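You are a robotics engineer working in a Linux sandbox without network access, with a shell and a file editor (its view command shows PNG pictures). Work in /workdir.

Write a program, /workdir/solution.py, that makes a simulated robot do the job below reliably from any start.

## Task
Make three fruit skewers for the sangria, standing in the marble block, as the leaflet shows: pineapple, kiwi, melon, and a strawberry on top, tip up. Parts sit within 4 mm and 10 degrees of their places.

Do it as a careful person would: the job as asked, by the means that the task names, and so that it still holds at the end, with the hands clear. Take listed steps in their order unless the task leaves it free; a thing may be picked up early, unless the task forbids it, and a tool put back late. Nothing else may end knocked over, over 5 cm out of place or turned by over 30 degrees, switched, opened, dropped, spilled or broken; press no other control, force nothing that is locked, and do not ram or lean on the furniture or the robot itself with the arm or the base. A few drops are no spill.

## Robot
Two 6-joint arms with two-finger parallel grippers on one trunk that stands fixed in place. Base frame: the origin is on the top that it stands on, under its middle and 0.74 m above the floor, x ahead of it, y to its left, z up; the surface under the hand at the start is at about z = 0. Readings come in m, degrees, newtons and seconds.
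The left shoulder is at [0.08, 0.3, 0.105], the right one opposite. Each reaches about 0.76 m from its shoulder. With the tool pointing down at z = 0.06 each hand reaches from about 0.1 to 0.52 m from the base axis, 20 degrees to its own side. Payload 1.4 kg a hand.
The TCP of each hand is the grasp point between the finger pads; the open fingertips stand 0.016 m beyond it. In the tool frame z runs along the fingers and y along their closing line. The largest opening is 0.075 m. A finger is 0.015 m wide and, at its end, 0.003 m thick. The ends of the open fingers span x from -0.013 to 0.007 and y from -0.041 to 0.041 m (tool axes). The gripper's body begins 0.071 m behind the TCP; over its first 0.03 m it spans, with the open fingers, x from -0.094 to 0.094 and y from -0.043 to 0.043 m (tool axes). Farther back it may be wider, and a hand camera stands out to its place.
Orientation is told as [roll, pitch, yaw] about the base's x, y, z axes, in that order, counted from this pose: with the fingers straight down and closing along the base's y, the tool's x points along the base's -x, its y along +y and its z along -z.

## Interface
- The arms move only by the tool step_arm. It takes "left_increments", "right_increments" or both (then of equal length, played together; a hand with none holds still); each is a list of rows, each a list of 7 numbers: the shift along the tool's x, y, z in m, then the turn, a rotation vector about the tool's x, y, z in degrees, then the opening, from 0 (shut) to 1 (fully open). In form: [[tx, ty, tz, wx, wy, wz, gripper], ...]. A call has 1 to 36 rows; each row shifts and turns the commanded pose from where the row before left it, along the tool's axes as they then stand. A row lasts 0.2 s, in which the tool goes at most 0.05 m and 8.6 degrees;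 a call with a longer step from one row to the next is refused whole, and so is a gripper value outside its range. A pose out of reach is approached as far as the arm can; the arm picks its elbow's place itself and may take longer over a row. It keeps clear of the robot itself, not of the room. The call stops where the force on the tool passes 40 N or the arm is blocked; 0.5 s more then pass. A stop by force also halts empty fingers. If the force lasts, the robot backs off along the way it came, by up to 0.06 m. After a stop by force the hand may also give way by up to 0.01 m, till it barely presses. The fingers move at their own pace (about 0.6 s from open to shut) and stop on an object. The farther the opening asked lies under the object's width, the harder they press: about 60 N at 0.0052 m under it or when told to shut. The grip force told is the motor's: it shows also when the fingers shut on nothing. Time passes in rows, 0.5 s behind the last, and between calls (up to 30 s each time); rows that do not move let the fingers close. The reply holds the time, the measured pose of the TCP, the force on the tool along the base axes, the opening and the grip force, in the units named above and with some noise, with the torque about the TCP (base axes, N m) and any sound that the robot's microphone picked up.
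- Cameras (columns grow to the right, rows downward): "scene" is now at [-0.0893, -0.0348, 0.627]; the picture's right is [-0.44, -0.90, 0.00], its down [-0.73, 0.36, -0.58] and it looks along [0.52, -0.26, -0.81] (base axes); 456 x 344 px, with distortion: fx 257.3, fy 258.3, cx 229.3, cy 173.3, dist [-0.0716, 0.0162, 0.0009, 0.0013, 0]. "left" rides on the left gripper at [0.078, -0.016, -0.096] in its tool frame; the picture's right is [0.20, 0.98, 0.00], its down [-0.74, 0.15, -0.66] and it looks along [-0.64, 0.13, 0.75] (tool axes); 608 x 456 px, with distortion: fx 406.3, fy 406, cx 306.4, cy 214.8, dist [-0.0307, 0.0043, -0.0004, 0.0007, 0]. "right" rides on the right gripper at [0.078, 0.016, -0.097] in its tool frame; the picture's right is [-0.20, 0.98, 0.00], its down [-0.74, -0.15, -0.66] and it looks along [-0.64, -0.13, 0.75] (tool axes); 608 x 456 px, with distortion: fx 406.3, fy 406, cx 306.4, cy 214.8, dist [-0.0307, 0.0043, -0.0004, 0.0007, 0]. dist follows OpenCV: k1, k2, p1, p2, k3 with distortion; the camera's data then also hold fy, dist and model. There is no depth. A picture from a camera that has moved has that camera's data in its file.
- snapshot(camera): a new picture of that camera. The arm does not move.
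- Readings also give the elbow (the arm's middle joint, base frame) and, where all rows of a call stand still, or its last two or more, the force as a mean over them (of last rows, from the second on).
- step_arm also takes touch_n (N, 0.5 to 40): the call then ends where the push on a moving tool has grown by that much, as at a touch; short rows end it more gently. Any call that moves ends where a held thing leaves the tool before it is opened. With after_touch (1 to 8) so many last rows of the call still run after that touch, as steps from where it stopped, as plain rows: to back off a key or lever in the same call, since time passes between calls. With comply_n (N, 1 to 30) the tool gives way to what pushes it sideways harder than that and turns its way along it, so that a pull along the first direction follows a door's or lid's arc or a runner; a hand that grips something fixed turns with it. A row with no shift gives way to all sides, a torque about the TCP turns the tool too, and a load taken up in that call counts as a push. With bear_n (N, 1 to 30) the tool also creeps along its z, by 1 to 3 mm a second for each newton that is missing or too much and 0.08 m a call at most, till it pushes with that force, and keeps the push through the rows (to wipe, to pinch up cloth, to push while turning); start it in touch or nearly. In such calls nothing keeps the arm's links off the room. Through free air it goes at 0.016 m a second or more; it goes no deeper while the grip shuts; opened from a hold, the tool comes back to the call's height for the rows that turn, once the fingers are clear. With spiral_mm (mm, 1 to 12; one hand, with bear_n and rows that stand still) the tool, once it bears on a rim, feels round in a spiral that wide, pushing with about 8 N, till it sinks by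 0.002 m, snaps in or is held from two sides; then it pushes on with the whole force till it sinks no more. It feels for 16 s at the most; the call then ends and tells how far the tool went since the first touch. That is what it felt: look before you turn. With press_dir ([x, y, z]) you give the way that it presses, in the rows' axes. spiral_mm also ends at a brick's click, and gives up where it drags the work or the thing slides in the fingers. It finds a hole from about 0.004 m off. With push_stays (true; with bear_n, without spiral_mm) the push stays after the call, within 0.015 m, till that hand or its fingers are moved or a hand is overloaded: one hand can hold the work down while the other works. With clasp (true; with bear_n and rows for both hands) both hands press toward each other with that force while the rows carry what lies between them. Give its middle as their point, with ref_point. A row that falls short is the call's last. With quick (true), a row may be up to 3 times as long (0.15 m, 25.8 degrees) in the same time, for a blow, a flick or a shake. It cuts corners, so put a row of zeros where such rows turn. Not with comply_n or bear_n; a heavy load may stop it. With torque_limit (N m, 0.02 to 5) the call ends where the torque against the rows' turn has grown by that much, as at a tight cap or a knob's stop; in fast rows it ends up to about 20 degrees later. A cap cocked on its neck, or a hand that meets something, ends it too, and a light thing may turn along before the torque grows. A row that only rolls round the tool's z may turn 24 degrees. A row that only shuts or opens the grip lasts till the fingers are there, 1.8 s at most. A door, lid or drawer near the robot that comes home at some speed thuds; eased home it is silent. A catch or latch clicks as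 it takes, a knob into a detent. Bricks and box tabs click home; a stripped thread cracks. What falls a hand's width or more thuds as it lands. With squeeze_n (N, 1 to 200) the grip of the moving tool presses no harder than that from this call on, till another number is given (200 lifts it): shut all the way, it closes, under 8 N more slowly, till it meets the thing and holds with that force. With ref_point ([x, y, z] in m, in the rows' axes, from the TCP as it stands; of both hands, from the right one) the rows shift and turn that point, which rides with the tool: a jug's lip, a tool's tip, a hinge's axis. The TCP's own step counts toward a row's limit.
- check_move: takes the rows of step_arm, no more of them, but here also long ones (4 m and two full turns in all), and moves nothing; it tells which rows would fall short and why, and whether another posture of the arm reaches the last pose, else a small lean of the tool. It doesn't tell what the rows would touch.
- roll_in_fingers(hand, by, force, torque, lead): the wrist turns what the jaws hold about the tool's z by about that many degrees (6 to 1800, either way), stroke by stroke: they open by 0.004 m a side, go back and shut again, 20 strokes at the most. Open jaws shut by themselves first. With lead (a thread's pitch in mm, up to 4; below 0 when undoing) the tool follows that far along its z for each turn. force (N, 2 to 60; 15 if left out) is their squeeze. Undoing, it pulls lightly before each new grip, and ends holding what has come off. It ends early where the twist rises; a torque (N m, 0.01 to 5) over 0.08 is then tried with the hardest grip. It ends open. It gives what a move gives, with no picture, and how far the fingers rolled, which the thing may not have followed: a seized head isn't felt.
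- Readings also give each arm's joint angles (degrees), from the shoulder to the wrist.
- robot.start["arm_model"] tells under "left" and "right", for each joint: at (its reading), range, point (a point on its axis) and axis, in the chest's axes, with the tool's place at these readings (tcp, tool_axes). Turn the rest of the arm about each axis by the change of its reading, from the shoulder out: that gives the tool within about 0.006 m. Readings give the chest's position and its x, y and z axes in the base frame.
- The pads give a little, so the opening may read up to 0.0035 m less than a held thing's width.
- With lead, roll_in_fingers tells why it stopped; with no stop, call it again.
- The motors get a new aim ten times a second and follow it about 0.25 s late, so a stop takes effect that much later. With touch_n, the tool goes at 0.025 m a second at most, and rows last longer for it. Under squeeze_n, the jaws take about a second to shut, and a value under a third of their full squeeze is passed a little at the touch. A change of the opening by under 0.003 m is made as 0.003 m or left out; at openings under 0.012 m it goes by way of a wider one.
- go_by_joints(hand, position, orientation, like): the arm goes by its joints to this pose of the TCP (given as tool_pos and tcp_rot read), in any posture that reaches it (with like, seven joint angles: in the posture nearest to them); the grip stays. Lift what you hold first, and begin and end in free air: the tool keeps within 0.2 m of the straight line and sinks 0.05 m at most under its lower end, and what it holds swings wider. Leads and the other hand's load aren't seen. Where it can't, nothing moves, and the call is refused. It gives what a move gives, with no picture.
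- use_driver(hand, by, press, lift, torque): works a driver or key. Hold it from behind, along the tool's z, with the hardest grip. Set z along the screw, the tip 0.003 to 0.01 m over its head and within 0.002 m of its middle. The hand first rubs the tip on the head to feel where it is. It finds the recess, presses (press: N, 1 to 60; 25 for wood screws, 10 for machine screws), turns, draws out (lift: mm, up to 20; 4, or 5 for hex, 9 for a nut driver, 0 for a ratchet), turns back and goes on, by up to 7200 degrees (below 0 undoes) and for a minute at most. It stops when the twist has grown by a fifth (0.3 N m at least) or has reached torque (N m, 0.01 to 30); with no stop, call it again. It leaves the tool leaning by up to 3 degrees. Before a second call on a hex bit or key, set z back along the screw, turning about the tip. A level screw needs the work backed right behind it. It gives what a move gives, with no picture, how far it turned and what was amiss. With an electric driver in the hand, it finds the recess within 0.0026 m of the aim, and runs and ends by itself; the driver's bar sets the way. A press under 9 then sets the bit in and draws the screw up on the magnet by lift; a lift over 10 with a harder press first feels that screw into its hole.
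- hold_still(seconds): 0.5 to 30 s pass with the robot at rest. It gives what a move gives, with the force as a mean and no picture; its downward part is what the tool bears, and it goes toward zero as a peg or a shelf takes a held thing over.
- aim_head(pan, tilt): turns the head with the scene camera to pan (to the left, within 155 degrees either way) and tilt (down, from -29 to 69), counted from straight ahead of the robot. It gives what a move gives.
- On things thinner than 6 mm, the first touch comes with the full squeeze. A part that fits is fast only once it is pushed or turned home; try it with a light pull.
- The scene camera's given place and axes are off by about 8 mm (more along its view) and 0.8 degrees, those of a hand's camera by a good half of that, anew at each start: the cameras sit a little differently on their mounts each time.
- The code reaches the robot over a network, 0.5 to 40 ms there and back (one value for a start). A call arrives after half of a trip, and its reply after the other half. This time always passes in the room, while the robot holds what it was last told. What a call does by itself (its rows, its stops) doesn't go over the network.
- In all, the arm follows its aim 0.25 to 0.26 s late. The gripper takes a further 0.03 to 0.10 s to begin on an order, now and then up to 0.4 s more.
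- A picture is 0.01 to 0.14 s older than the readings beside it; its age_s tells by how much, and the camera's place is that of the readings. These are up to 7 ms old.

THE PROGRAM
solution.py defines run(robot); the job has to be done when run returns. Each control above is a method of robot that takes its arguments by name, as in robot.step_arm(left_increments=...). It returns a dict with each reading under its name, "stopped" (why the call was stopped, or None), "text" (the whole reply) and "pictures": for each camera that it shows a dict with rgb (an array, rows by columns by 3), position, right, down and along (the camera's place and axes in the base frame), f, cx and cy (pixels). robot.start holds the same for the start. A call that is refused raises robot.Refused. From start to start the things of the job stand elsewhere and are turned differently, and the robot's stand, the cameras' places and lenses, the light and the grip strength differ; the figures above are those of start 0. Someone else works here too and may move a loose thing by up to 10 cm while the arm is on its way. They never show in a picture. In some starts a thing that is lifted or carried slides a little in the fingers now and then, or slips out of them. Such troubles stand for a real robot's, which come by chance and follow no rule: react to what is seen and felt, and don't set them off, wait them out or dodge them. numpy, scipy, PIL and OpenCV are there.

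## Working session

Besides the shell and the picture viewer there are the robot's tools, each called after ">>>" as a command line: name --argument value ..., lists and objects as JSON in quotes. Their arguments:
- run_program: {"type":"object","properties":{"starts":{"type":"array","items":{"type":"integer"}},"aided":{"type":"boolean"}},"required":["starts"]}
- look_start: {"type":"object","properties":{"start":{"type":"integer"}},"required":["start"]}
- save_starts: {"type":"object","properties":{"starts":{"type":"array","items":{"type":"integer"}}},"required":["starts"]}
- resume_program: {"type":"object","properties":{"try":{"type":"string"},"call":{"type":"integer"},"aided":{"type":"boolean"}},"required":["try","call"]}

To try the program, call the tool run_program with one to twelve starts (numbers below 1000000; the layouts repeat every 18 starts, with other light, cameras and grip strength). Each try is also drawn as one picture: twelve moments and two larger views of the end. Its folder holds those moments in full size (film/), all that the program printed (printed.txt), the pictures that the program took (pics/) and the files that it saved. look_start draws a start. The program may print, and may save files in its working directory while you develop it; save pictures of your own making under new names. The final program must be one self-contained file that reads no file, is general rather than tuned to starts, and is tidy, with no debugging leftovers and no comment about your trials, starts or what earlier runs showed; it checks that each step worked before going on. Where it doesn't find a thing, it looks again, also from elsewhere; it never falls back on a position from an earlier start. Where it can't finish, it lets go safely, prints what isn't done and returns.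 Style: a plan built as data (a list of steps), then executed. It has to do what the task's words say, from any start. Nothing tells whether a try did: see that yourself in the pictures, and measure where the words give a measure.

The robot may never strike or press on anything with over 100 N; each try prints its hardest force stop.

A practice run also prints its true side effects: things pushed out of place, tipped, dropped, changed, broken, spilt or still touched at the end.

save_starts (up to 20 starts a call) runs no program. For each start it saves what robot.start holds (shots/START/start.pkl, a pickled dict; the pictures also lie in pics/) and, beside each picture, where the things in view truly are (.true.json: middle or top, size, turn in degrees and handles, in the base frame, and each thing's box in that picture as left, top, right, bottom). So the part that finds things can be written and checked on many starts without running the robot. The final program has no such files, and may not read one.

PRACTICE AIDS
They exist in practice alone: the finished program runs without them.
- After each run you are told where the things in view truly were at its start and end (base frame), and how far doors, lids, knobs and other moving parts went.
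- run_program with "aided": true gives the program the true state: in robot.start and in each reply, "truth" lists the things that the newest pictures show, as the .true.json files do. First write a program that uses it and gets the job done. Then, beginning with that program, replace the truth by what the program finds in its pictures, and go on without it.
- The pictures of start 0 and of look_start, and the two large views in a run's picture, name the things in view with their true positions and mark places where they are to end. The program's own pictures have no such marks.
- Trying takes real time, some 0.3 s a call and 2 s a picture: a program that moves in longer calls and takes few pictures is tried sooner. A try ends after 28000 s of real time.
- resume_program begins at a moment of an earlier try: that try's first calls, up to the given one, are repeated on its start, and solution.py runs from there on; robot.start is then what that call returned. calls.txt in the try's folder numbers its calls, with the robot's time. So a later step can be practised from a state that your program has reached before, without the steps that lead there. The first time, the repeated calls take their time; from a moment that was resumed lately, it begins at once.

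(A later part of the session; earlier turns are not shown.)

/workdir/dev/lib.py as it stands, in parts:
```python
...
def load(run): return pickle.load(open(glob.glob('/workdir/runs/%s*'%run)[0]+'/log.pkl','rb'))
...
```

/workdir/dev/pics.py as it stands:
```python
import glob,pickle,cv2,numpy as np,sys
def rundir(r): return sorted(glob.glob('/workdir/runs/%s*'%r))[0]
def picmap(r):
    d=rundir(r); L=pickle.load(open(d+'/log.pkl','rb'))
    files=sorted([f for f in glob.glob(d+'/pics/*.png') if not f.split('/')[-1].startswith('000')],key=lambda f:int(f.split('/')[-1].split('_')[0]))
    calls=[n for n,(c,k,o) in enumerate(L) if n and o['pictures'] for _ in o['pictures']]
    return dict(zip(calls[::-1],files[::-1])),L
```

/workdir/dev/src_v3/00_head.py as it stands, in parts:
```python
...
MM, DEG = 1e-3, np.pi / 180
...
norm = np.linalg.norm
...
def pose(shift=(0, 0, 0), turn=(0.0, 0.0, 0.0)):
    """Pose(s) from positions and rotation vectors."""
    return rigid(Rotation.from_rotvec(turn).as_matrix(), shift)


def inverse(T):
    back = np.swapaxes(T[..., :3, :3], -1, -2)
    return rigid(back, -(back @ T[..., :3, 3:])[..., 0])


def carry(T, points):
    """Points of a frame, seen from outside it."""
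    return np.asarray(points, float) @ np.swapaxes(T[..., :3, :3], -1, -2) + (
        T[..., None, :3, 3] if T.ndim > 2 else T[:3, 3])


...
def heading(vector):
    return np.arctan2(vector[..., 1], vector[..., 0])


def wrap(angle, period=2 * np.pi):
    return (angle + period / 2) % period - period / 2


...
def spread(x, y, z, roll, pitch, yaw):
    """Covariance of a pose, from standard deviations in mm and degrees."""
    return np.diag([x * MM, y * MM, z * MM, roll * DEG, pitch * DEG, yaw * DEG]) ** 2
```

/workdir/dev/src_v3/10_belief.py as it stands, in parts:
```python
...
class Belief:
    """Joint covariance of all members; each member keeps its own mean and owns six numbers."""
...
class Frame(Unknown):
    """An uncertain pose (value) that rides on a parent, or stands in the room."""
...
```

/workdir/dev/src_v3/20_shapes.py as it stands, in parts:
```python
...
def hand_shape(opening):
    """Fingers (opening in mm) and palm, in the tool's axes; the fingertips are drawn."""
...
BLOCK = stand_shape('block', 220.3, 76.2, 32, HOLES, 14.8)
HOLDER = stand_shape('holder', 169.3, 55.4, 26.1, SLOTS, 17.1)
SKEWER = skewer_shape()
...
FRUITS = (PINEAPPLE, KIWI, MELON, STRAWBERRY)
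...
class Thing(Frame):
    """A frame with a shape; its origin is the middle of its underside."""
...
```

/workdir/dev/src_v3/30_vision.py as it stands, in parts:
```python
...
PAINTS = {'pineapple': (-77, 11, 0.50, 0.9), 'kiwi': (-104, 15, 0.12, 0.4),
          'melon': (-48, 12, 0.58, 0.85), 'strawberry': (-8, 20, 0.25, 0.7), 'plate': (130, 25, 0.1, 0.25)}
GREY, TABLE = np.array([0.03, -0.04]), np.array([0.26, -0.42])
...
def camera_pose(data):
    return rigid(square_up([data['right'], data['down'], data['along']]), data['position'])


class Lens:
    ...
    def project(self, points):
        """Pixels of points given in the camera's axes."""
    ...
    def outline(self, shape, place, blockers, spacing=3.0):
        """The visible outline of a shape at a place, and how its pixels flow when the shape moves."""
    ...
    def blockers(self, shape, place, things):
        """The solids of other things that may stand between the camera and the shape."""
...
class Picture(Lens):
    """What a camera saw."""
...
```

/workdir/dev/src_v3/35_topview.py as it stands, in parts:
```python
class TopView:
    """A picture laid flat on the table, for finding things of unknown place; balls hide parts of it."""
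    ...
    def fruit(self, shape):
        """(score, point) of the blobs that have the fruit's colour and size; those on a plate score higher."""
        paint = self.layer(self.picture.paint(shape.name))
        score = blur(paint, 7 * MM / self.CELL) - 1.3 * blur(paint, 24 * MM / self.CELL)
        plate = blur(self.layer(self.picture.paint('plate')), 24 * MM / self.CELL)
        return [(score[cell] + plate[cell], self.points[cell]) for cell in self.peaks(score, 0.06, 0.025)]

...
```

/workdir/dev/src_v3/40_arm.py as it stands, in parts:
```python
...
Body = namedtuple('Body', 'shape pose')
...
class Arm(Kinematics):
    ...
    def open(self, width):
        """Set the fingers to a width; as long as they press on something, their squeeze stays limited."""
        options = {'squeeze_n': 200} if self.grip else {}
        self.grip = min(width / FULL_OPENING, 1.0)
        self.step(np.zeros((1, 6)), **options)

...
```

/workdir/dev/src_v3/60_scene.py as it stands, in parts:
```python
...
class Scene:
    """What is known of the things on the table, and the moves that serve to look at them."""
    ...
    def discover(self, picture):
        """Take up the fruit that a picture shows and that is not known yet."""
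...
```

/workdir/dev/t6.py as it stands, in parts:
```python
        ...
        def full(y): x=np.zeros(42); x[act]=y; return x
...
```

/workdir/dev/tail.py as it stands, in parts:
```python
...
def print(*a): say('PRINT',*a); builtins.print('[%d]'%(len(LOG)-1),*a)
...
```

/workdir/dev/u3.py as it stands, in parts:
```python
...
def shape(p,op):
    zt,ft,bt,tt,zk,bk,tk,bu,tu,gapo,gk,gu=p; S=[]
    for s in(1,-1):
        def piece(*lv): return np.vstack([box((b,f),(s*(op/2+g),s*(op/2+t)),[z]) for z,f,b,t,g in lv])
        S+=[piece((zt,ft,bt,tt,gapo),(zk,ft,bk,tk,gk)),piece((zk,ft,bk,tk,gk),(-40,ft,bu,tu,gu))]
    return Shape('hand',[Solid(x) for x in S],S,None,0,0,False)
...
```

```bash
cd /workdir; cat > dev/col2.py <<'EOF'
exec(open('/workdir/dev/lib.py').read())
out=pickle.load(open('/tmp/col.pkl','rb'))
keys=sorted({(o[0],o[1]) for o in out}); R=[]
for k in keys:
    os_=[o for o in out if o[:2]==k]
    if len(os_)<8: continue
    tab=np.nanmedian([o[6] for o in os_],0); tl=np.nanmedian([o[7] for o in os_]); s='%s %s tab %5.2f %5.2f l%3.0f |'%(k[0][:3]+k[0][9:].rjust(3),k[1][0],*tab,tl)
    row=[tab]
    for f in FRUITS:
        v=[o[4] for o in os_ if o[3]==f.name]
        if not v: s+=' '*21; row.append(np.full(2,np.nan)); continue
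        v=np.vstack(v)-GREY; m=np.median(v,0); hue,width,pale,full=PAINTS[f.name]
        p=np.exp(-(wrap(heading(v)-hue*DEG)/(width*DEG))**4/4)*((norm(v,axis=1)-pale)/(full-pale)).clip(0,1)
        s+=' %s %4.0f %.2f p%.2f |'%(f.name[:2],heading(m)/DEG,norm(m),p.mean()); row.append(m+GREY)
    print(s); R.append(row)
R=np.array(R)
for i,f in enumerate(FRUITS):
    ok=np.isfinite(R[:,i+1,0]); a=R[ok,i+1]; t=R[ok,0]
    print(f.name,a.mean(0),a.std(0),'minus table',(a-t).mean(0),(a-t).std(0))
print('table',R[:,0].mean(0),R[:,0].std(0))
EOF
python3 dev/col2.py
```

```text
014  0 r tab  0.19 -0.25 l120 | pi  -76 0.89 p0.73 | ki -110 0.53 p0.65 | me  -48 0.69 p0.43 | st   -4 0.71 p0.61 |
014 14 l tab  0.23 -0.35 l 96 | pi  -77 1.16 p0.97 | ki  -98 0.87 p0.85 | me  -51 0.85 p0.77 | st  -17 0.77 p0.61 |
014  3 l tab  0.24 -0.44 l 93 | pi  -80 1.02 p0.82 | ki -106 1.11 p0.97 | me  -52 0.75 p0.55 | st  -10 1.00 p0.76 |
014  3 r tab  0.24 -0.44 l107 | pi  -81 1.01 p0.98 | ki -101 0.81 p0.88 | me  -52 0.77 p0.73 | st   -9 0.86 p0.71 |
014  8 r tab  0.22 -0.29 l128 |                      ki -114 0.42 p0.76 | me  -47 0.70 p0.46 | st   -4 0.81 p0.61 |
015  0 r tab  0.23 -0.30 l119 | pi  -78 0.91 p0.91 | ki -108 0.87 p0.86 | me  -46 0.64 p0.30 | st   -3 0.71 p0.63 |
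015 14 l tab  0.20 -0.32 l 97 | pi  -78 1.10 p0.79 | ki -106 0.73 p0.93 | me  -52 0.86 p0.81 | st  -15 0.98 p0.74 |
015 14 r tab  0.22 -0.32 l109 | pi  -77 1.09 p0.95 | ki -102 0.93 p0.96 | me  -48 0.80 p0.66 | st  -13 0.95 p0.73 |
015  8 r tab  0.22 -0.31 l118 | pi  -78 0.94 p0.83 | ki -115 0.57 p0.80 | me  -48 0.70 p0.43 | st   -2 0.77 p0.62 |
017 37 r tab  0.20 -0.29 l125 | pi  -79 0.98 p0.85 | ki -109 0.69 p0.83 | me  -49 0.68 p0.39 | st  -11 0.81 p0.67 |
017 38 r tab  0.25 -0.38 l102 | pi  -78 0.85 p0.77 | ki -106 0.79 p0.82 | me  -47 0.70 p0.45 | st  -12 0.70 p0.62 |
017 39 r tab  0.29 -0.44 l111 | pi  -77 1.04 p0.93 | ki -105 0.85 p0.90 | me  -49 0.78 p0.70 | st  -11 0.89 p0.82 |
017 40 r tab  0.25 -0.38 l 83 | pi  -79 1.00 p0.82 | ki -109 0.82 p0.92 | me  -50 0.76 p0.57 | st   -9 0.77 p0.66 |
017 42 r tab  0.32 -0.40 l 91 | pi  -75 0.98 p0.77 | ki -105 0.80 p0.89 | me  -47 0.79 p0.72 | st   -9 0.97 p0.78 |
017 44 r tab  0.22 -0.30 l 86 | pi  -79 0.90 p0.78 | ki -113 0.63 p0.66 | me  -46 0.67 p0.37 | st   -3 0.76 p0.62 |
017 48 r tab  0.25 -0.39 l 96 | pi  -79 0.95 p0.78 | ki -104 0.86 p0.89 | me  -49 0.72 p0.49 | st  -10 0.84 p0.70 |
017 50 l tab  0.18 -0.28 l116 | pi  -75 0.80 p0.57 | ki -103 0.63 p0.76 | me  -49 0.68 p0.43 | st  -11 0.67 p0.62 |
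017 50 r tab  0.23 -0.37 l 96 | pi  -80 1.03 p0.99 | ki -103 1.11 p1.00 | me  -53 0.75 p0.63 | st  -15 0.84 p0.74 |
017 51 r tab  0.23 -0.36 l 95 | pi  -80 1.02 p0.95 | ki -106 0.85 p0.91 | me  -51 0.77 p0.66 | st  -14 0.80 p0.70 |
019 54 r tab  0.24 -0.30 l 78 | pi  -74 1.00 p0.78 | ki -104 0.80 p0.82 | me  -50 0.85 p0.79 | st  -16 0.82 p0.73 |
019 55 r tab  0.24 -0.38 l 99 | pi  -79 0.96 p0.83 | ki -109 0.82 p0.91 | me  -51 0.78 p0.59 | st  -11 0.86 p0.70 |
019 56 r tab  0.28 -0.30 l109 | pi  -73 0.99 p0.86 | ki  -99 0.72 p0.75 | me  -46 0.83 p0.72 | st  -14 0.80 p0.71 |
019 57 l tab  0.21 -0.39 l127 | pi  -81 0.91 p0.89 | ki -108 0.80 p0.92 | me  -51 0.72 p0.51 | st  -11 0.79 p0.66 |
019 57 r tab  0.27 -0.40 l105 | pi  -78 1.03 p0.95 | ki -104 0.85 p0.88 | me  -49 0.78 p0.68 | st  -14 0.79 p0.71 |
019 58 r tab  0.26 -0.36 l102 | pi  -79 0.94 p0.83 | ki -107 0.70 p0.87 | me  -49 0.74 p0.54 | st   -7 0.81 p0.70 |
019 60 r tab  0.23 -0.31 l103 | pi  -79 0.94 p0.77 | ki -106 0.64 p0.91 | me  -50 0.79 p0.64 | st  -12 0.82 p0.67 |
019 63 l tab  0.25 -0.36 l 92 | pi  -77 0.89 p0.82 | ki -104 0.73 p0.86 | me  -48 0.73 p0.53 | st  -15 0.85 p0.74 |
019 63 r tab  0.25 -0.45 l 90 | pi  -80 1.06 p0.93 | ki -103 0.95 p0.96 | me  -52 0.76 p0.61 | st  -17 0.82 p0.67 |
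019 66 l tab  0.23 -0.35 l 87 | pi  -78 1.01 p0.83 | ki -108 0.79 p0.91 | me  -51 0.75 p0.57 | st  -10 0.84 p0.72 |
019 66 r tab  0.24 -0.42 l 89 | pi  -78 0.94 p0.76 | ki -101 0.92 p0.94 | me  -52 0.77 p0.62 | st  -18 0.74 p0.65 |
019 68 l tab  0.24 -0.36 l 74 | pi  -80 0.97 p0.91 | ki -107 0.75 p0.79 | me  -49 0.72 p0.50 | st   -8 0.80 p0.68 |
019 69 r tab  0.22 -0.40 l102 | pi  -81 1.00 p0.98 | ki -105 0.81 p0.83 | me  -51 0.73 p0.54 | st  -15 0.72 p0.61 |
019 70 r tab  0.25 -0.38 l 98 | pi  -79 0.97 p0.89 | ki -108 0.82 p0.84 | me  -49 0.76 p0.62 | st  -10 0.79 p0.71 |
019 71 r tab  0.18 -0.29 l 94 | pi  -80 0.90 p0.72 | ki -107 0.62 p0.91 | me  -51 0.75 p0.54 | st  -12 0.81 p0.67 |
020 59 r tab  0.20 -0.30 l 95 | pi  -78 1.00 p0.87 | ki -103 0.91 p0.90 | me  -51 0.79 p0.64 | st  -15 0.78 p0.70 |
020 61 r tab  0.25 -0.36 l 98 | pi  -77 0.87 p0.72 | ki -111 0.70 p0.78 | me  -46 0.69 p0.44 | st   -6 0.78 p0.65 |
020 62 l tab  0.22 -0.41 l 90 | pi  -78 1.06 p0.96 | ki -100 0.94 p0.94 | me  -50 0.73 p0.54 | st  -16 0.87 p0.74 |
020 62 r tab  0.24 -0.34 l110 | pi  -77 1.05 p0.85 | ki -105 0.88 p0.89 | me  -49 0.79 p0.71 | st  -12 0.90 p0.74 |
020 64 r tab  0.22 -0.39 l108 | pi  -80 0.84 p0.74 | ki -109 0.88 p0.93 | me  -51 0.70 p0.44 | st  -12 0.79 p0.67 |
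020 65 r tab  0.24 -0.33 l 95 | pi  -73 1.02 p0.85 | ki -100 0.96 p0.82 | me  -50 0.88 p0.77 | st  -16 0.96 p0.73 |
020 67 r tab  0.23 -0.38 l 78 | pi  -79 1.01 p0.96 | ki -110 0.84 p0.86 | me  -51 0.72 p0.53 | st   -8 0.82 p0.71 |
020 72 r tab  0.20 -0.24 l 76 | pi  -78 1.01 p0.95 | ki -108 0.65 p0.76 | me  -47 0.75 p0.54 | st   -6 0.82 p0.68 |
020 74 r tab  0.23 -0.40 l129 | pi  -80 0.96 p0.88 | ki -107 0.85 p0.88 | me  -51 0.74 p0.55 | st  -10 0.85 p0.68 |
020 75 l tab  0.18 -0.30 l 95 | pi  -82 0.83 p0.71 | ki -115 0.84 p0.77 | me  -48 0.64 p0.31 | st   -2 0.86 p0.68 |
020 75 r tab  0.23 -0.36 l 88 | pi  -81 0.93 p0.90 | ki -108 0.96 p0.91 | me  -48 0.68 p0.39 | st   -7 0.74 p0.69 |
020 78 r tab  0.19 -0.34 l122 | pi  -80 0.73 p0.54 | ki -123 0.41 p0.42 | me  -51 0.65 p0.31 | st   -3 0.64 p0.50 |
020 81 l tab  0.19 -0.31 l131 | pi  -81 0.83 p0.68 | ki -105 0.82 p0.74 | me  -47 0.61 p0.27 | st   -6 0.65 p0.52 |
020 81 r tab  0.26 -0.38 l143 | pi  -78 0.94 p0.85 | ki -106 0.90 p1.00 | me  -47 0.68 p0.39 | st  -13 0.83 p0.71 |
020 89 r tab  0.22 -0.29 l104 | pi  -76 0.84 p0.63 | ki -105 0.58 p0.74 | me  -46 0.71 p0.47 | st   -7 0.80 p0.63 |
pineapple [ 0.22 -0.98] [0.04 0.08] minus table [-0.01 -0.63] [0.04 0.08]
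kiwi [-0.19 -0.8 ] [0.05 0.15] minus table [-0.42 -0.45] [0.05 0.13]
melon [ 0.51 -0.6 ] [0.04 0.05] minus table [ 0.28 -0.25] [0.03 0.06]
strawberry [ 0.83 -0.19] [0.07 0.06] minus table [0.6  0.16] [0.07 0.07]
table [ 0.23 -0.35] [0.03 0.05]
```

```bash
cd /workdir; cat > dev/disc.py <<'EOF'
# offline test of discover on saved wrist pictures: disc.py RUNGLOB [step]
exec(open('/workdir/dev/lib.py').read()); exec(open('/workdir/dev/pics.py').read())
import os,collections
SH={s.name:s for s in (BLOCK,HOLDER,SKEWER,*FRUITS)}
if os.environ.get('X'): exec(os.environ['X'])
tot=collections.Counter(); miss=[]; fp=[]
for d in sorted(sum([glob.glob('/workdir/runs/%s*'%g) for g in sys.argv[1].split(',')],[])):
    run=d.split('/')[-1]
    try: M,L=picmap(run); S=pickle.load(open(d+'/states.pkl','rb'))
    except Exception as e: continue
    ds=[int(l.split()[0]) for l in open(d+'/log.txt') if ' discover ' in l]
    if not ds: continue
    first=min([int(l.split()[0]) for l in open(d+'/log.txt') if ' choose ' in l]+[9999])
    ds=[n for n in ds if n<=first]; ref=S[min(n for n in S if n>first)]['things']
    for n in ds:
        im=cv2.imread(M[n])[...,::-1]; cam=list(L[n][2]['pictures'])[0]; dd=dict(L[n][2]['pictures'][cam],rgb=im)
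        sc=Scene.__new__(Scene); sc.belief=Belief(); sc.random=np.random.default_rng(0); sc.arms=[]; sc.loose=[]; sc.stacks=[]
        eye=Frame(sc.belief,S[n]['eye'],spread(.3,.3,.3,.1,.1,.1)); pic=Picture(dd,eye)
        for nm,P,_ in S[n]['things']:
            if nm in('block','holder'): setattr(sc,nm,Thing(sc.belief,SH[nm],P,spread(0,0,0,0,0,0)))
            if nm=='skewer': sc.loose.append(Thing(sc.belief,SKEWER,P,spread(0,0,0,0,0,0)))
        sc.discover(pic); found=[t for t in sc.loose if t.shape is not SKEWER]
        hand=[Body(hand_shape(round(o/MM,1)),P) for (nm,P,_),o in zip(S[n]['things'],S[n]['openings']) if nm=='hand']
        bodies=hand+[Body(SH[nm],P) for nm,P,_ in ref if nm!='hand']
        for b in bodies:
            if b.shape.name in PAINTS:
                hit=[t for t in found if t.shape is b.shape and norm(t.pose[:3,3]-b.pose[:3,3])<.01]
                for t in hit: found.remove(t)
                o=pic.outline(b.shape,b.pose,pic.blockers(b.shape,b.pose,[x for x in bodies if x is not b]),3)
                if len(o.pixels)<30 or len(o.pixels)<.85*o.whole or norm(b.pose[:3,3]-eye.pose[:3,3])>.43: continue
                tot[b.shape.name,bool(hit)]+=1
                if not hit: miss.append((run,n,b.shape.name[:2],pic.project(carry(inverse(eye.pose),b.pose[:3,3])).round().tolist()))
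        fp+=[(run,n,t.shape.name[:2],(t.pose[:2,3]/MM).round().tolist()) for t in found]
print(dict(tot)); print('miss',len(miss),*miss[:25],sep='\n'); print('fp',len(fp),*fp[:25],sep='\n')
EOF
export OMP_NUM_THREADS=1 OPENBLAS_NUM_THREADS=1
(time python3 dev/disc.py 017,019,020 > /tmp/a.txt 2>&1 & X="PAINTS['melon']=(-48,12,.45,.7)" python3 dev/disc.py 017,019,020 > /tmp/b.txt 2>&1; wait); cat /tmp/a.txt /tmp/b.txt
```

```text
Traceback (most recent call last):
  File "/workdir/dev/disc.py", line 14, in <module>
    ds=[n for n in ds if n<=first]; ref=S[min(n for n in S if n>first)]['things']
                                          ~~~^^^^^^^^^^^^^^^^^^^^^^^^^
ValueError: min() iterable argument is empty
Traceback (most recent call last):
  File "/workdir/dev/disc.py", line 14, in <module>
    ds=[n for n in ds if n<=first]; ref=S[min(n for n in S if n>first)]['things']
                                          ~~~^^^^^^^^^^^^^^^^^^^^^^^^^
ValueError: min() iterable argument is empty
real	0m47.564s
user	0m46.795s
sys	0m0.356s
```

```bash
cd /workdir; sed -i 's/    ds=\[n for n in ds if n<=first\]; ref=/    if first==9999: continue\n    ds=[n for n in ds if n<=first]; ref=/' dev/disc.py
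export OMP_NUM_THREADS=1 OPENBLAS_NUM_THREADS=1
(time python3 dev/disc.py 017,019,020 > /tmp/a.txt 2>&1 & X="PAINTS['melon']=(-48,12,.45,.7)" python3 dev/disc.py 017,019,020 > /tmp/b.txt 2>&1; wait); cat /tmp/a.txt /tmp/b.txt
```

```text
{('kiwi', True): 45, ('pineapple', True): 46, ('strawberry', True): 26, ('pineapple', False): 1, ('melon', True): 6}
miss
1
('017_start39', 45, 'pi', [313.0, 86.0])
fp
1
('017_start39', 47, 'pi', [214.0, 299.0])
{('kiwi', True): 45, ('pineapple', True): 46, ('strawberry', True): 26, ('pineapple', False): 1, ('melon', True): 6}
miss
1
('017_start39', 45, 'pi', [313.0, 86.0])
fp
4
('017_start39', 47, 'pi', [214.0, 299.0])
('020_start75', 44, 'me', [310.0, 163.0])
('020_start75', 54, 'me', [310.0, 163.0])
('020_start75', 68, 'me', [310.0, 163.0])
real	2m17.321s
user	2m14.856s
sys	0m0.788s
```

```bash
cd /workdir; sed -i 's/len(o.pixels)<30 or len(o.pixels)<.85/len(o.pixels)<20 or len(o.pixels)<.85/' dev/disc.py; cat > dev/hint.py <<'EOF'
exec(open('/workdir/dev/lib.py').read()); exec(open('/workdir/dev/pics.py').read())
import os,collections
if os.environ.get('X'): exec(os.environ['X'])
tot=collections.Counter(); T=collections.defaultdict(list); F=collections.defaultdict(list)
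for d in sorted(sum([glob.glob('/workdir/runs/%s*'%g) for g in sys.argv[1].split(',')],[])):
    run=d.split('/')[-1]
    try: M,L=picmap(run); S=pickle.load(open(d+'/states.pkl','rb'))
    except Exception as e: continue
    first=min([int(l.split()[0]) for l in open(d+'/log.txt') if ' choose ' in l]+[9999])
    if first==9999: continue
    ref=[(nm,P[:3,3]) for nm,P,_ in S[min(n for n in S if n>first)]['things'] if nm in PAINTS]
    n=min(n for n in M if L[n][1].get('camera')=='scene')
    dd=dict(L[n][2]['pictures']['scene'],rgb=cv2.imread(M[n])[...,::-1]); pic=Picture(dd,Frame(Belief(),camera_pose(dd),np.eye(6)))
    top=TopView(pic,.02); wall=max(p[0] for _,p in ref)+.15; mid=np.mean([p for _,p in ref],0)
    for f in FRUITS:
        H=[(s,p) for s,p in top.fruit(f) if p[0]<wall and norm(p-mid)<.55]
        for nm,p in ref:
            if nm==f.name: T[nm].append(max([s for s,q in H if norm((q-p)[:2])<.03]+[0]))
        F[f.name].append([round(float(s),2) for s,q in H if min(norm((q-p)[:2]) for _,p in ref)>.04])
for f in FRUITS:
    t=np.array(T[f.name]); fl=sum(F[f.name],[]); print(f.name,'missed',(t==0).sum(),'of',len(t),'q',np.percentile(t[t>0],[2,10,50]),'false/pic %.1f'%(len(fl)/len(F[f.name])),'q',np.percentile(fl+[0],[50,90,98]))
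EOF
export OMP_NUM_THREADS=1 OPENBLAS_NUM_THREADS=1
python3 dev/hint.py 017,019,020;  X="PAINTS['melon']=(-48,12,.45,.7)" python3 dev/hint.py 017,019,020 | grep melon; X="PAINTS['melon']=(-47,11,.5,.72)" python3 dev/hint.py 017,019,020 | grep melon
```

```text
pineapple missed 2 of 98 q [0.4  0.68 0.84] false/pic 1.6 q [0.19 0.31 0.37]
kiwi missed 5 of 99 q [0.51 0.55 0.76] false/pic 4.0 q [0.08 0.12 0.23]
melon missed 8 of 98 q [0.33 0.39 0.57] false/pic 1.9 q [0.27 0.38 0.45]
strawberry missed 3 of 99 q [0.65 0.74 0.9 ] false/pic 3.0 q [0.43 0.51 0.52]
melon missed 2 of 98 q [0.43 0.61 0.79] false/pic 6.5 q [0.11 0.35 0.47]
melon missed 3 of 98 q [0.37 0.57 0.75] false/pic 3.2 q [0.18 0.36 0.43]
```

```bash
cd /workdir; ls runs/020_start74 runs/020_start74/film; cat runs/020_start74/printed.txt | head -30; grep -h "not where" runs/0{17,19,20}*/printed.txt | sed 's/\[[0-9]*\]//' | sort | uniq -c
```

```text
runs/020_start74:
calls.txt
film
film.png
log.pkl
log.txt
pics
printed.txt
solution.py
states.pkl

runs/020_start74/film:
00_0s.png
01_30s.png
02_61s.png
03_84s.png
04_109s.png
05_137s.png
06_184s.png
07_233s.png
08_295s.png
09_371s.png
10_459s.png
11_539s.png
[166] pineapple 3: the pineapple is not where it was thought to be
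[168] pineapple 3: no pineapple can be brought there
[168] pineapple 3: no pineapple can be brought there
[168] pineapple 3: no pineapple can be brought there
[168] pineapple 3: no pineapple can be brought there
[168] pineapple 3: no pineapple can be brought there
[298] Not done: pineapple 3, kiwi 3, melon 3, strawberry 3
      5  finding the block, the skewers and the fruit: the skewer is not where it was thought to be
      2  kiwi 1: the kiwi is not where it was thought to be
      1  melon 2: the melon is not where it was thought to be
      1  pineapple 1: the skewer is not where it was thought to be
      1  pineapple 2: the pineapple is not where it was thought to be
      3  pineapple 3: the pineapple is not where it was thought to be
      8  skewer 3: the skewer is not where it was thought to be
      1  strawberry 1: the skewer is not where it was thought to be
      4  strawberry 1: the strawberry is not where it was thought to be
```

```bash
cd /workdir; grep -n -B14 -A6 -m1 STOPPED runs/020_start62/log.txt | cut -c1-220; grep -n -B12 -A12 -m1 "kiwi.*not where" runs/020_start62/log.txt | cut -c1-200
```

```text
158-178   look r pi 0.91/79 p0.8 c0 | bl 0.94/30 c1 | sk 0.83/72 c3 | sk 0.96/122 c0 | pi 1.00/56 p0.9 c0 | ho 0.99/170 c1 | st hid| H[-1.4  0.  -1.3] -28
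159-179   move r 1 legs to [  4. -42. 132.  66.  73. -29.] [ 203. -263.  127.] off [ 1.1 -1.7 -1. ] F [1.1, -0.1, 2.4]
160-181   move r 1 legs to [  8. -37. 120.  72.  74. -26.] [ 213. -254.  170.] off [-0.2 -0.6 -0.5] F [-0.4, -2.0, -3.7]
161-182   move r 3 legs to [-18. -46. 128.  82.  69. -47.] [ 160. -304.  139.] off [0.4 0.6 1.9] F [-0.1, -3.9, 2.6]
162-183   look r bl 0.98/246 c10 | sk 0.93/127 c3 | pi 0.96/71 p1.0 c1 | sk 0.89/39 c2 | pi 1.00/65 p1.0 c1 | sk 0.91/115 c3 | pi 1.00/70 p0.7 c1 | 
163-183 choose kiwi hole 2 right at [ 331. -505.    5.] tilt 24 t=446s
164-185   move r 3 legs to [-37.  -4. 116.  43.  90.   4.] [ 305. -482.   95.] off [-0.  -1.9 -0.4] F [-0.3, 0.2, 1.4]
165-186   look r bl hid| ki 1.00/104 p0.9 c0 | ki 0.99/83 p0.9 c2 | st 0.96/85 p0.8 c1 | st 1.00/53 p0.8 c0 | 
166-187   move r 1 legs to [-37.   7. 121.  27.  89.   4.] [ 327. -498.   36.] off [  1.5  -4.4 -10.9] F [-3.7, 4.4, 9.6]
167-195 settle 8 calls, left [-0.9  1.2 -1. ]
168-197 shut [(14.1, 5.2), (14.1, 4.6)]
169-199   move r 1 legs to [-37.  -4. 115.  43.  90.   4.] [ 305. -484.   78.] off [-0.9  0.2 15.8] F [-1.6, -1.6, -2.9]
170:199 PRINT kiwi 1: the kiwi is not where it was thought to be
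171-200   move r 2 legs to [-33. -22. 122.  56.  92.  10.] [ 246. -423.  112.] off [-2.6  1.7 11.1] F [-0.5, -1.4, 1.9]
172-201   look r bl 0.98/54 c0 | sk 0.86/127 c0 | pi 0.90/106 p0.7 c1 | ki 1.00/84 p0.9 c5 | me 1.00/64 p0.5 c0 | 
173-201   discover  []
174-202   move r 1 legs to [-128.   22.   57.   72.   90.    0.] [-200. -628.  204.] off [-6.1  5.7  7.5] F [3.7, 3.1, -3.5]
175-204 PRINT kiwi 1: the left arm was stopped: out of reach
176-204 choose kiwi hole 2 right at [ 260. -512.    5.] tilt 30 t=499s
177-208   move l 2 legs to [-128.   22.   57.   72.   90.    0.] [-201.  634.  222.] off [0.4 1.2 0.7] F [-1.3, 2.8, 0.4]
178-209   move r 1 legs to [-51. -21. 131.  39.  82.  -9.] [ 228. -489.   86.] off [-2.7  0.4  3.7] F [0.6, -2.6, 1.4]
179-210   look r bl 0.97/28 c1 | ki 0.97/101 p0.8 c3 | me 1.00/78 p0.5 c0 | st 0.98/55 p0.8 c0 | st 0.81/52 p0.7 c0 | 
180-211   move r 1 legs to [-49.  -8. 137.  20.  83.  -7.] [ 254. -507.   23.] off [ 2.1 -2.3  2.8] F [-2.6, 0.9, 4.6]
181-215 settle 4 calls, left [ 0.5 -0.6  0.3]
182-217 shut [(37.2, 4.7), (37.2, 5.2)]
```

```bash
cd /workdir; cat > dev/lag.py <<'EOF'
import glob,re,numpy as np,sys
np.set_printoptions(linewidth=200,suppress=True,precision=1)
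R=[]
for f in sum([glob.glob('/workdir/runs/%s*/log.txt'%g) for g in sys.argv[1:]],[]):
    last={}
    for l in open(f):
        m=re.match(r'(\d+)\s+move (\w) (\d+) legs to \[(.*?)\] \[(.*?)\] off \[(.*?)\]',l)
        if 'settle' in l or 'shut' in l: last={}
        if not m: continue
        p=np.array(m[5].split(),float); off=np.array(m[6].split(),float); a=m[2]
        if a in last:
            step=p+off-last[a]; n=np.linalg.norm(step)
            R.append((n,off@step/max(n,1e-6),np.linalg.norm(off),step[2]/max(n,1e-6)))
        last[a]=p
R=np.array(R)
for lo,hi in((2,5),(5,8),(8,12),(12,20),(20,50),(50,90)):
    r=R[(R[:,0]>lo)&(R[:,0]<=hi)&(R[:,3]<-.5)]
    if len(r): print(lo,hi,len(r),'lag',np.percentile(r[:,1],[0,2,10,50,90,98,100]),'off',np.percentile(r[:,2],[50,90,98,100]))
EOF
python3 dev/lag.py 019 020; grep -h -B3 -A1 "\(kiwi\|melon\|pineapple\|strawberry\) is not where" runs/0{17,19,20}*/log.txt | cut -c1-130 | grep -v "^--" | awk '{print substr($0,1,110)}' | grep -E "shut|PRINT|look" | head -50
```

```text
2 5 55 lag [-1.8 -1.8 -1.1 -0.2  0.9  1.5  1.7] off [1.3 1.9 2.8 2.9]
5 8 210 lag [-2.2 -1.8 -1.2 -0.2  0.7  1.6  2.3] off [1.2 2.1 2.9 3.6]
8 12 27 lag [-4.6 -2.8 -1.  -0.2  0.8  2.3  2.9] off [1.2 2.3 4.2 5.1]
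12 20 140 lag [-1.5 -0.9 -0.6  0.2  1.2  1.8  2.2] off [1.  1.6 2.1 2.3]
20 50 114 lag [-2.2 -1.7 -0.8  0.1  0.9  2.2  4.1] off [1.  2.  2.7 4.3]
50 90 470 lag [-3.4 -2.  -1.3 -0.1  1.1  2.1 11.6] off [ 1.4  2.7  4.6 11.8]
264   look r bl hid| me 0.08/6 p0.0 c7 me? 0.15/11 p0.0 c26 me? 0.12/9 p0.0 c5 X| 
264 PRINT melon 2: the melon is not where it was thought to be
282   look r bl hid| st 0.13/12 p0.0 c2 st? 0.15/14 p0.0 c2 st? 0.24/19 p0.0 c45 X| 
282 PRINT strawberry 1: the strawberry is not where it was thought to be
328   look r bl hid| st 0.25/24 p0.0 c2 st? 0.30/29 p0.0 c3 st? 0.33/26 p0.5 c38 X| 
328 PRINT strawberry 1: the strawberry is not where it was thought to be
134   look r bl hid| pi 0.21/21 p0.0 c4 pi? 0.21/21 p0.0 c1 pi? 0.36/32 p0.7 c38 X| st 0.96/68 p0.7 c0 | me 1.
134 PRINT pineapple 2: the pineapple is not where it was thought to be
188   look l pi 0.95/70 p0.9 c43 pi? 0.12/8 p0.5 c9 pi? 0.57/44 p0.6 c5 X| sk 0.89/91 c2 | bl hid| sk 0.97/123
188 PRINT pineapple 3: the pineapple is not where it was thought to be
170 shut [(0.0, 34.6), (0.0, 35.4)]
172 PRINT kiwi 1: the kiwi is not where it was thought to be
197 shut [(14.1, 5.2), (14.1, 4.6)]
199 PRINT kiwi 1: the kiwi is not where it was thought to be
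164 shut [(0.0, 0.1), (0.0, 0.0)]
166 PRINT pineapple 3: the pineapple is not where it was thought to be
192 shut [(0.0, 20.1), (0.0, 20.3)]
194 PRINT pineapple 3: the pineapple is not where it was thought to be
421   look l st 0.48/46 p0.6 c27 X| bl 0.98/170 c5 | me 1.00/40 p0.3 c0 | sk 0.88/30 c1 | ki 0.94/47 p1.0 c0 |
423   look l st 0.63/61 p0.6 c68 st? 0.63/57 p0.6 c45 st? 0.51/47 p0.6 c16 X| bl hid| sk 0.95/76 c0 | ho 0.85/
423 PRINT strawberry 1: the strawberry is not where it was thought to be
430   look l st 0.42/39 p0.6 c35 X| bl 0.98/157 c0 | me 1.00/47 p0.3 c0 | sk 0.92/45 c0 | ki 0.96/52 p1.0 c0 |
432   look l st 0.47/45 p0.5 c15 st? 0.54/47 p0.6 c42 st? 0.56/49 p0.6 c17 X| bl hid| sk 0.91/71 c0 | ho 0.89/
432 PRINT strawberry 1: the strawberry is not where it was thought to be
```

```bash
cd /workdir; cat runs/020_start72/printed.txt; grep -E "survey|PRINT|choose|ho" runs/020_start72/log.txt | sed -n 1,60p | cut -c1-200; grep -ho "ho?* [0-9.]*/[0-9]* c[0-9]* |" runs/0{17,19,20}*/log.txt | awk '{split($2,a,"/"); b=int(a[1]*20)/20; h[b]++} END{for(k in h) print k,h[k]}' | sort -n
```

```text
[28] finding the block, the skewers and the fruit: the skewer is not where it was thought to be
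[42] finding the block, the skewers and the fruit: the skewer is not where it was thought to be
[54] finding the block, the skewers and the fruit: the skewer is not where it was thought to be
[68] finding the block, the skewers and the fruit: the skewer is not where it was thought to be
[80] finding the block, the skewers and the fruit: the skewer is not where it was thought to be
[465] All three skewers are made.
8 survey [ 332.1 -320. ] [ 437.7 -327.5]
10   look r ha 0.90/124 c3 | bl 0.99/270 c0 | sk 0.94/32 c13 | sk 0.80/109 c1 | sk 0.32/9 c4 X| ho 0.70/81 c0 | 
12   look r ha 0.91/125 c0 | bl 0.99/293 c1 | sk 0.62/82 c5 | sk hid| sk 0.85/124 c7 | ho 0.55/84 c7 | 
14   look r ha 0.89/122 c0 | bl 0.99/296 c2 | sk 0.90/189 c2 | sk 0.70/19 c1 | ho 0.61/110 c1 | 
16   look r ha 0.90/124 c2 | bl 0.99/295 c5 | sk 0.86/119 c2 | sk 0.86/115 c2 | ho 0.72/88 c14 | sk 0.20/26 c14 X| 
18   look r ha 0.83/114 c0 | bl 0.99/271 c1 | sk 0.82/119 c1 | sk 0.83/109 c1 | ho 0.67/71 c2 | sk 0.20/23 c8 X| 
20   look r ha 0.88/121 c2 | bl 1.00/267 c0 | sk 0.74/23 c0 | sk 0.75/15 c0 | sk 0.02/3 c3 X| ho 0.55/71 c4 | 
22   look r bl 0.99/182 c2 | ho 0.54/96 c0 | sk 0.53/86 c14 sk? 0.70/104 c29 sk? 0.67/100 c18 | sk 0.85/130 c0 | sk 0.78/118 c2 | 
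24   look r bl 0.99/97 c2 | ho 0.60/103 c2 | sk 0.08/10 c22 sk? 0.09/11 c19 sk? 0.11/13 c19 X| sk 0.89/135 c0 | sk 0.85/146 c2 | 
26   look r bl 0.98/106 c0 | ho 0.55/103 c0 | sk 0.22/32 c28 sk? 0.50/67 c103 sk? 0.62/82 c47 X| sk 0.83/128 c1 | sk 0.90/146 c1 | 
28   look r bl 0.98/149 c5 | ho 0.53/84 c0 | sk 0.48/50 c15 sk? 0.41/43 c10 sk? 0.51/50 c24 X| sk 0.88/138 c1 | sk 0.87/158 c3 | 
28 PRINT finding the block, the skewers and the fruit: the skewer is not where it was thought to be
32 survey [ 335.3 -311.1] [ 443.3 -373.9]
34   look r bl 0.99/276 c2 | sk 0.90/114 c1 | sk 0.78/98 c1 | ho 0.74/79 c0 | sk 0.26/27 c33 X| 
36   look r bl 0.99/167 c0 | ho 0.52/94 c0 | sk 0.53/86 c7 sk? 0.55/88 c6 sk? 0.62/99 c7 | sk 0.87/134 c0 | sk 0.80/121 c2 | 
38   look r bl 0.99/91 c0 | ho 0.61/114 c1 | sk 0.17/24 c27 sk? 0.15/21 c2 sk? 0.17/22 c8 X| sk 0.86/139 c1 | sk 0.86/156 c1 | 
40   look r bl 1.00/97 c0 | ho 0.58/108 c0 | sk 0.12/18 c4 sk? 0.12/18 c3 sk? 0.39/50 c42 X| sk 0.88/137 c2 | sk 0.92/152 c1 | 
42   look r bl 0.99/155 c0 | ho 0.60/97 c1 | sk 0.25/28 c44 sk? 0.41/48 c31 sk? 0.39/47 c15 X| sk 0.88/133 c1 | sk 0.87/151 c2 | 
42 PRINT finding the block, the skewers and the fruit: the skewer is not where it was thought to be
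46 survey [ 335.5 -311.4] [ 443.6 -374. ]
48   look r bl 1.00/203 c1 | ho 0.53/95 c0 | sk 0.59/95 c20 | sk 0.92/137 c0 | sk 0.82/121 c0 | 
50   look r bl 0.99/97 c0 | ho 0.60/110 c3 | sk 0.15/19 c70 sk? 0.21/26 c47 sk? 0.22/28 c10 X| sk 0.80/127 c3 | sk 0.88/156 c1 | 
52   look r bl 0.99/103 c0 | ho 0.58/106 c0 | sk 0.12/18 c6 sk? 0.19/28 c24 sk? 0.30/37 c65 X| sk 0.90/140 c0 | sk 0.90/150 c0 | 
54   look r bl 0.99/143 c0 | ho 0.56/88 c1 | sk 0.16/18 c47 sk? 0.18/21 c17 sk? 0.31/36 c15 X| sk 0.85/134 c0 | sk 0.91/166 c1 | 
54 PRINT finding the block, the skewers and the fruit: the skewer is not where it was thought to be
58 survey [ 335.6 -311.7] [ 443.7 -374.2]
60   look r bl 0.99/267 c3 | sk 0.85/111 c0 | sk 0.79/100 c0 | sk 0.21/5 c0 X| ho 0.72/80 c0 | 
62   look r bl 0.99/137 c0 | ho 0.53/93 c0 | sk 0.72/106 c25 sk? 0.70/104 c24 sk? 0.71/105 c14 | sk 0.86/129 c0 | sk 0.82/123 c0 | 
64   look r bl 1.00/147 c0 | ho 0.55/87 c0 | sk 0.37/46 c26 sk? 0.38/45 c24 sk? 0.42/50 c18 X| sk 0.90/139 c1 | sk 0.89/160 c2 | 
66   look r bl 1.00/107 c0 | ho 0.55/100 c2 | sk 0.19/28 c17 sk? 0.39/49 c71 sk? 0.61/78 c83 X| sk 0.88/136 c1 | sk 0.92/150 c1 | 
68   look r bl 1.00/144 c0 | ho 0.59/108 c3 | sk 0.42/49 c24 sk? 0.42/49 c14 sk? 0.43/50 c5 X| sk 0.87/135 c2 | sk 0.91/162 c3 | 
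68 PRINT finding the block, the skewers and the fruit: the skewer is not where it was thought to be
72 survey [ 335.4 -312. ] [ 443.6 -374.5]
74   look r bl 1.00/200 c0 | ho 0.53/94 c1 | sk 0.71/110 c25 sk? 0.69/107 c23 sk? 0.72/111 c15 | sk 0.89/136 c0 | sk 0.80/123 c1 | 
76   look r bl 0.99/104 c0 | ho 0.63/107 c2 | sk 0.21/25 c8 sk? 0.21/25 c6 sk? 0.21/25 c12 X| sk 0.78/116 c3 | sk 0.89/149 c1 | 
78   look r bl 1.00/99 c0 | ho 0.56/105 c1 | sk 0.16/23 c12 sk? 0.35/45 c61 sk? 0.42/53 c59 X| sk 0.87/138 c1 | sk 0.91/152 c0 | 
80   look r bl 0.99/148 c0 | ho 0.52/88 c1 | sk 0.32/33 c32 sk? 0.32/33 c18 sk? 0.46/45 c37 X| sk 0.86/140 c3 | sk 0.92/174 c3 | 
80 PRINT finding the block, the skewers and the fruit: the skewer is not where it was thought to be
84 survey [ 335.4 -312.3] [ 443.5 -374.8]
86   look r bl 0.99/297 c1 | sk 0.79/107 c1 | sk 0.86/109 c0 | ho 0.60/83 c0 | sk 0.28/31 c28 X| 
88   look r bl 1.00/108 c0 | ho 0.55/108 c1 | sk 0.40/70 c42 sk? 0.39/69 c40 sk? 0.41/71 c25 X| sk 0.87/149 c1 | sk 0.89/150 c0 | 
90   look r bl 0.99/224 c0 | ho 0.48/100 c1 ho? 0.48/101 c0 ho? 0.57/94 c17 | sk 0.82/154 c25 sk? 0.81/152 c23 sk? 0.84/157 c13 | sk 0.79/139 c76 sk? 0.77/134 c54 sk? 0.82/140 c21 | sk 0.88/141 c44 sk
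92   look r bl 0.99/163 c0 | ho 0.62/101 c1 | sk 0.83/124 c0 | sk 0.89/143 c2 | sk 0.85/151 c12 | 
96 survey [ 335.6 -313. ] [ 443.3 -327.5]
98   look r bl 0.99/126 c0 | ho 0.79/137 c118 ho? 0.87/147 c4 | sk 0.87/145 c0 | sk 0.84/130 c0 | sk 0.81/120 c2 | 
100   look r bl 0.99/174 c0 | ho 0.98/163 c0 | sk 0.85/116 c0 | sk 0.82/121 c1 | sk 0.89/150 c2 | 
108 choose skewer hole 2 right at [ 443. -266.    6.] tilt 13 t=362s
111   look r bl 1.00/50 c0 | ho 1.00/236 c4 | sk 0.94/218 c1 | sk 0.93/52 c0 | sk 0.90/178 c2 | 
117   look r sk 0.93/211 c0 | bl 1.00/68 c0 | sk 0.88/195 c3 | sk 0.91/170 c0 | ho 1.00/231 c1 | ki 0.96/80 p0.9 c0 | H[-0.4 -0.  -2.1] -13
127   look r sk 0.88/200 c1 | bl 0.99/71 c2 | sk 0.90/223 c0 | sk 0.90/161 c0 | ho 0.99/249 c0 | ki 0.99/84 p0.9 c0 | H[-0.4 -0.  -2.4] -13
129   look r sk 0.88/199 c1 | bl 1.00/73 c1 | sk 0.89/223 c2 | sk 0.92/160 c0 | ho 0.99/249 c0 | ki 1.00/87 p0.9 c0 | H[-0.4  0.  -2.6] -13
131   look r sk 0.88/202 c0 | bl 0.99/70 c2 | sk 0.91/223 c1 | sk 0.91/166 c0 | ho 0.99/248 c1 | ki 0.99/84 p0.9 c0 | H[-0.4  0.  -2.6] -13
141   look r sk 0.88/202 c0 | bl 1.00/74 c1 | sk 0.91/220 c0 | sk 0.90/146 c0 | ho 1.00/252 c0 | ki 0.99/86 p0.9 c1 | H[-0.3  0.  -2.8] -13
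150   look r sk 0.91/210 c0 | bl 1.00/74 c1 | sk 0.90/216 c0 | sk 0.91/145 c0 | ho 1.00/250 c0 | ki 1.00/87 p0.9 c0 | H[-0.3  0.  -2.9] -13
152   look r sk 0.88/186 c1 | bl 1.00/69 c0 | sk 0.91/222 c1 | sk 0.92/147 c0 | ho 1.00/248 c0 | ki 1.00/87 p0.9 c0 | H[-0.3  0.  -2.8] -13
157   look r bl 1.00/233 c0 | sk 0.89/178 c1 | sk 0.83/71 c0 | sk 0.83/119 c1 | ki 0.99/73 p0.7 c0 | ho 0.98/172 c1 | 
157 choose skewer hole 1 right at [ 443. -320.    6.] tilt 18 t=427s
160   look r bl 1.00/56 c0 | ho 1.00/308 c2 | sk 0.91/225 c3 | sk 0.91/218 c1 | sk 0.92/47 c0 | ki 1.00/27 p0.8 c0 | 
166   look r sk 0.92/224 c1 | bl 1.00/100 c0 | sk 0.91/212 c1 | sk hid| ho 0.99/239 c2 | ki 1.00/64 p0.9 c0 | H[ 0.2  0.  -0. ] -18
170   look r sk 0.93/223 c0 | bl 0.99/113 c0 | sk 0.93/230 c0 | sk hid| ho 0.99/236 c3 | ki 1.00/52 p0.8 c0 | H[ 0.2  0.  -0.1] -18
0.5 7
0.55 12
0.6 8
0.65 1
0.7 4
0.75 1
0.8 7
0.85 39
0.9 165
0.95 912
1 99
```

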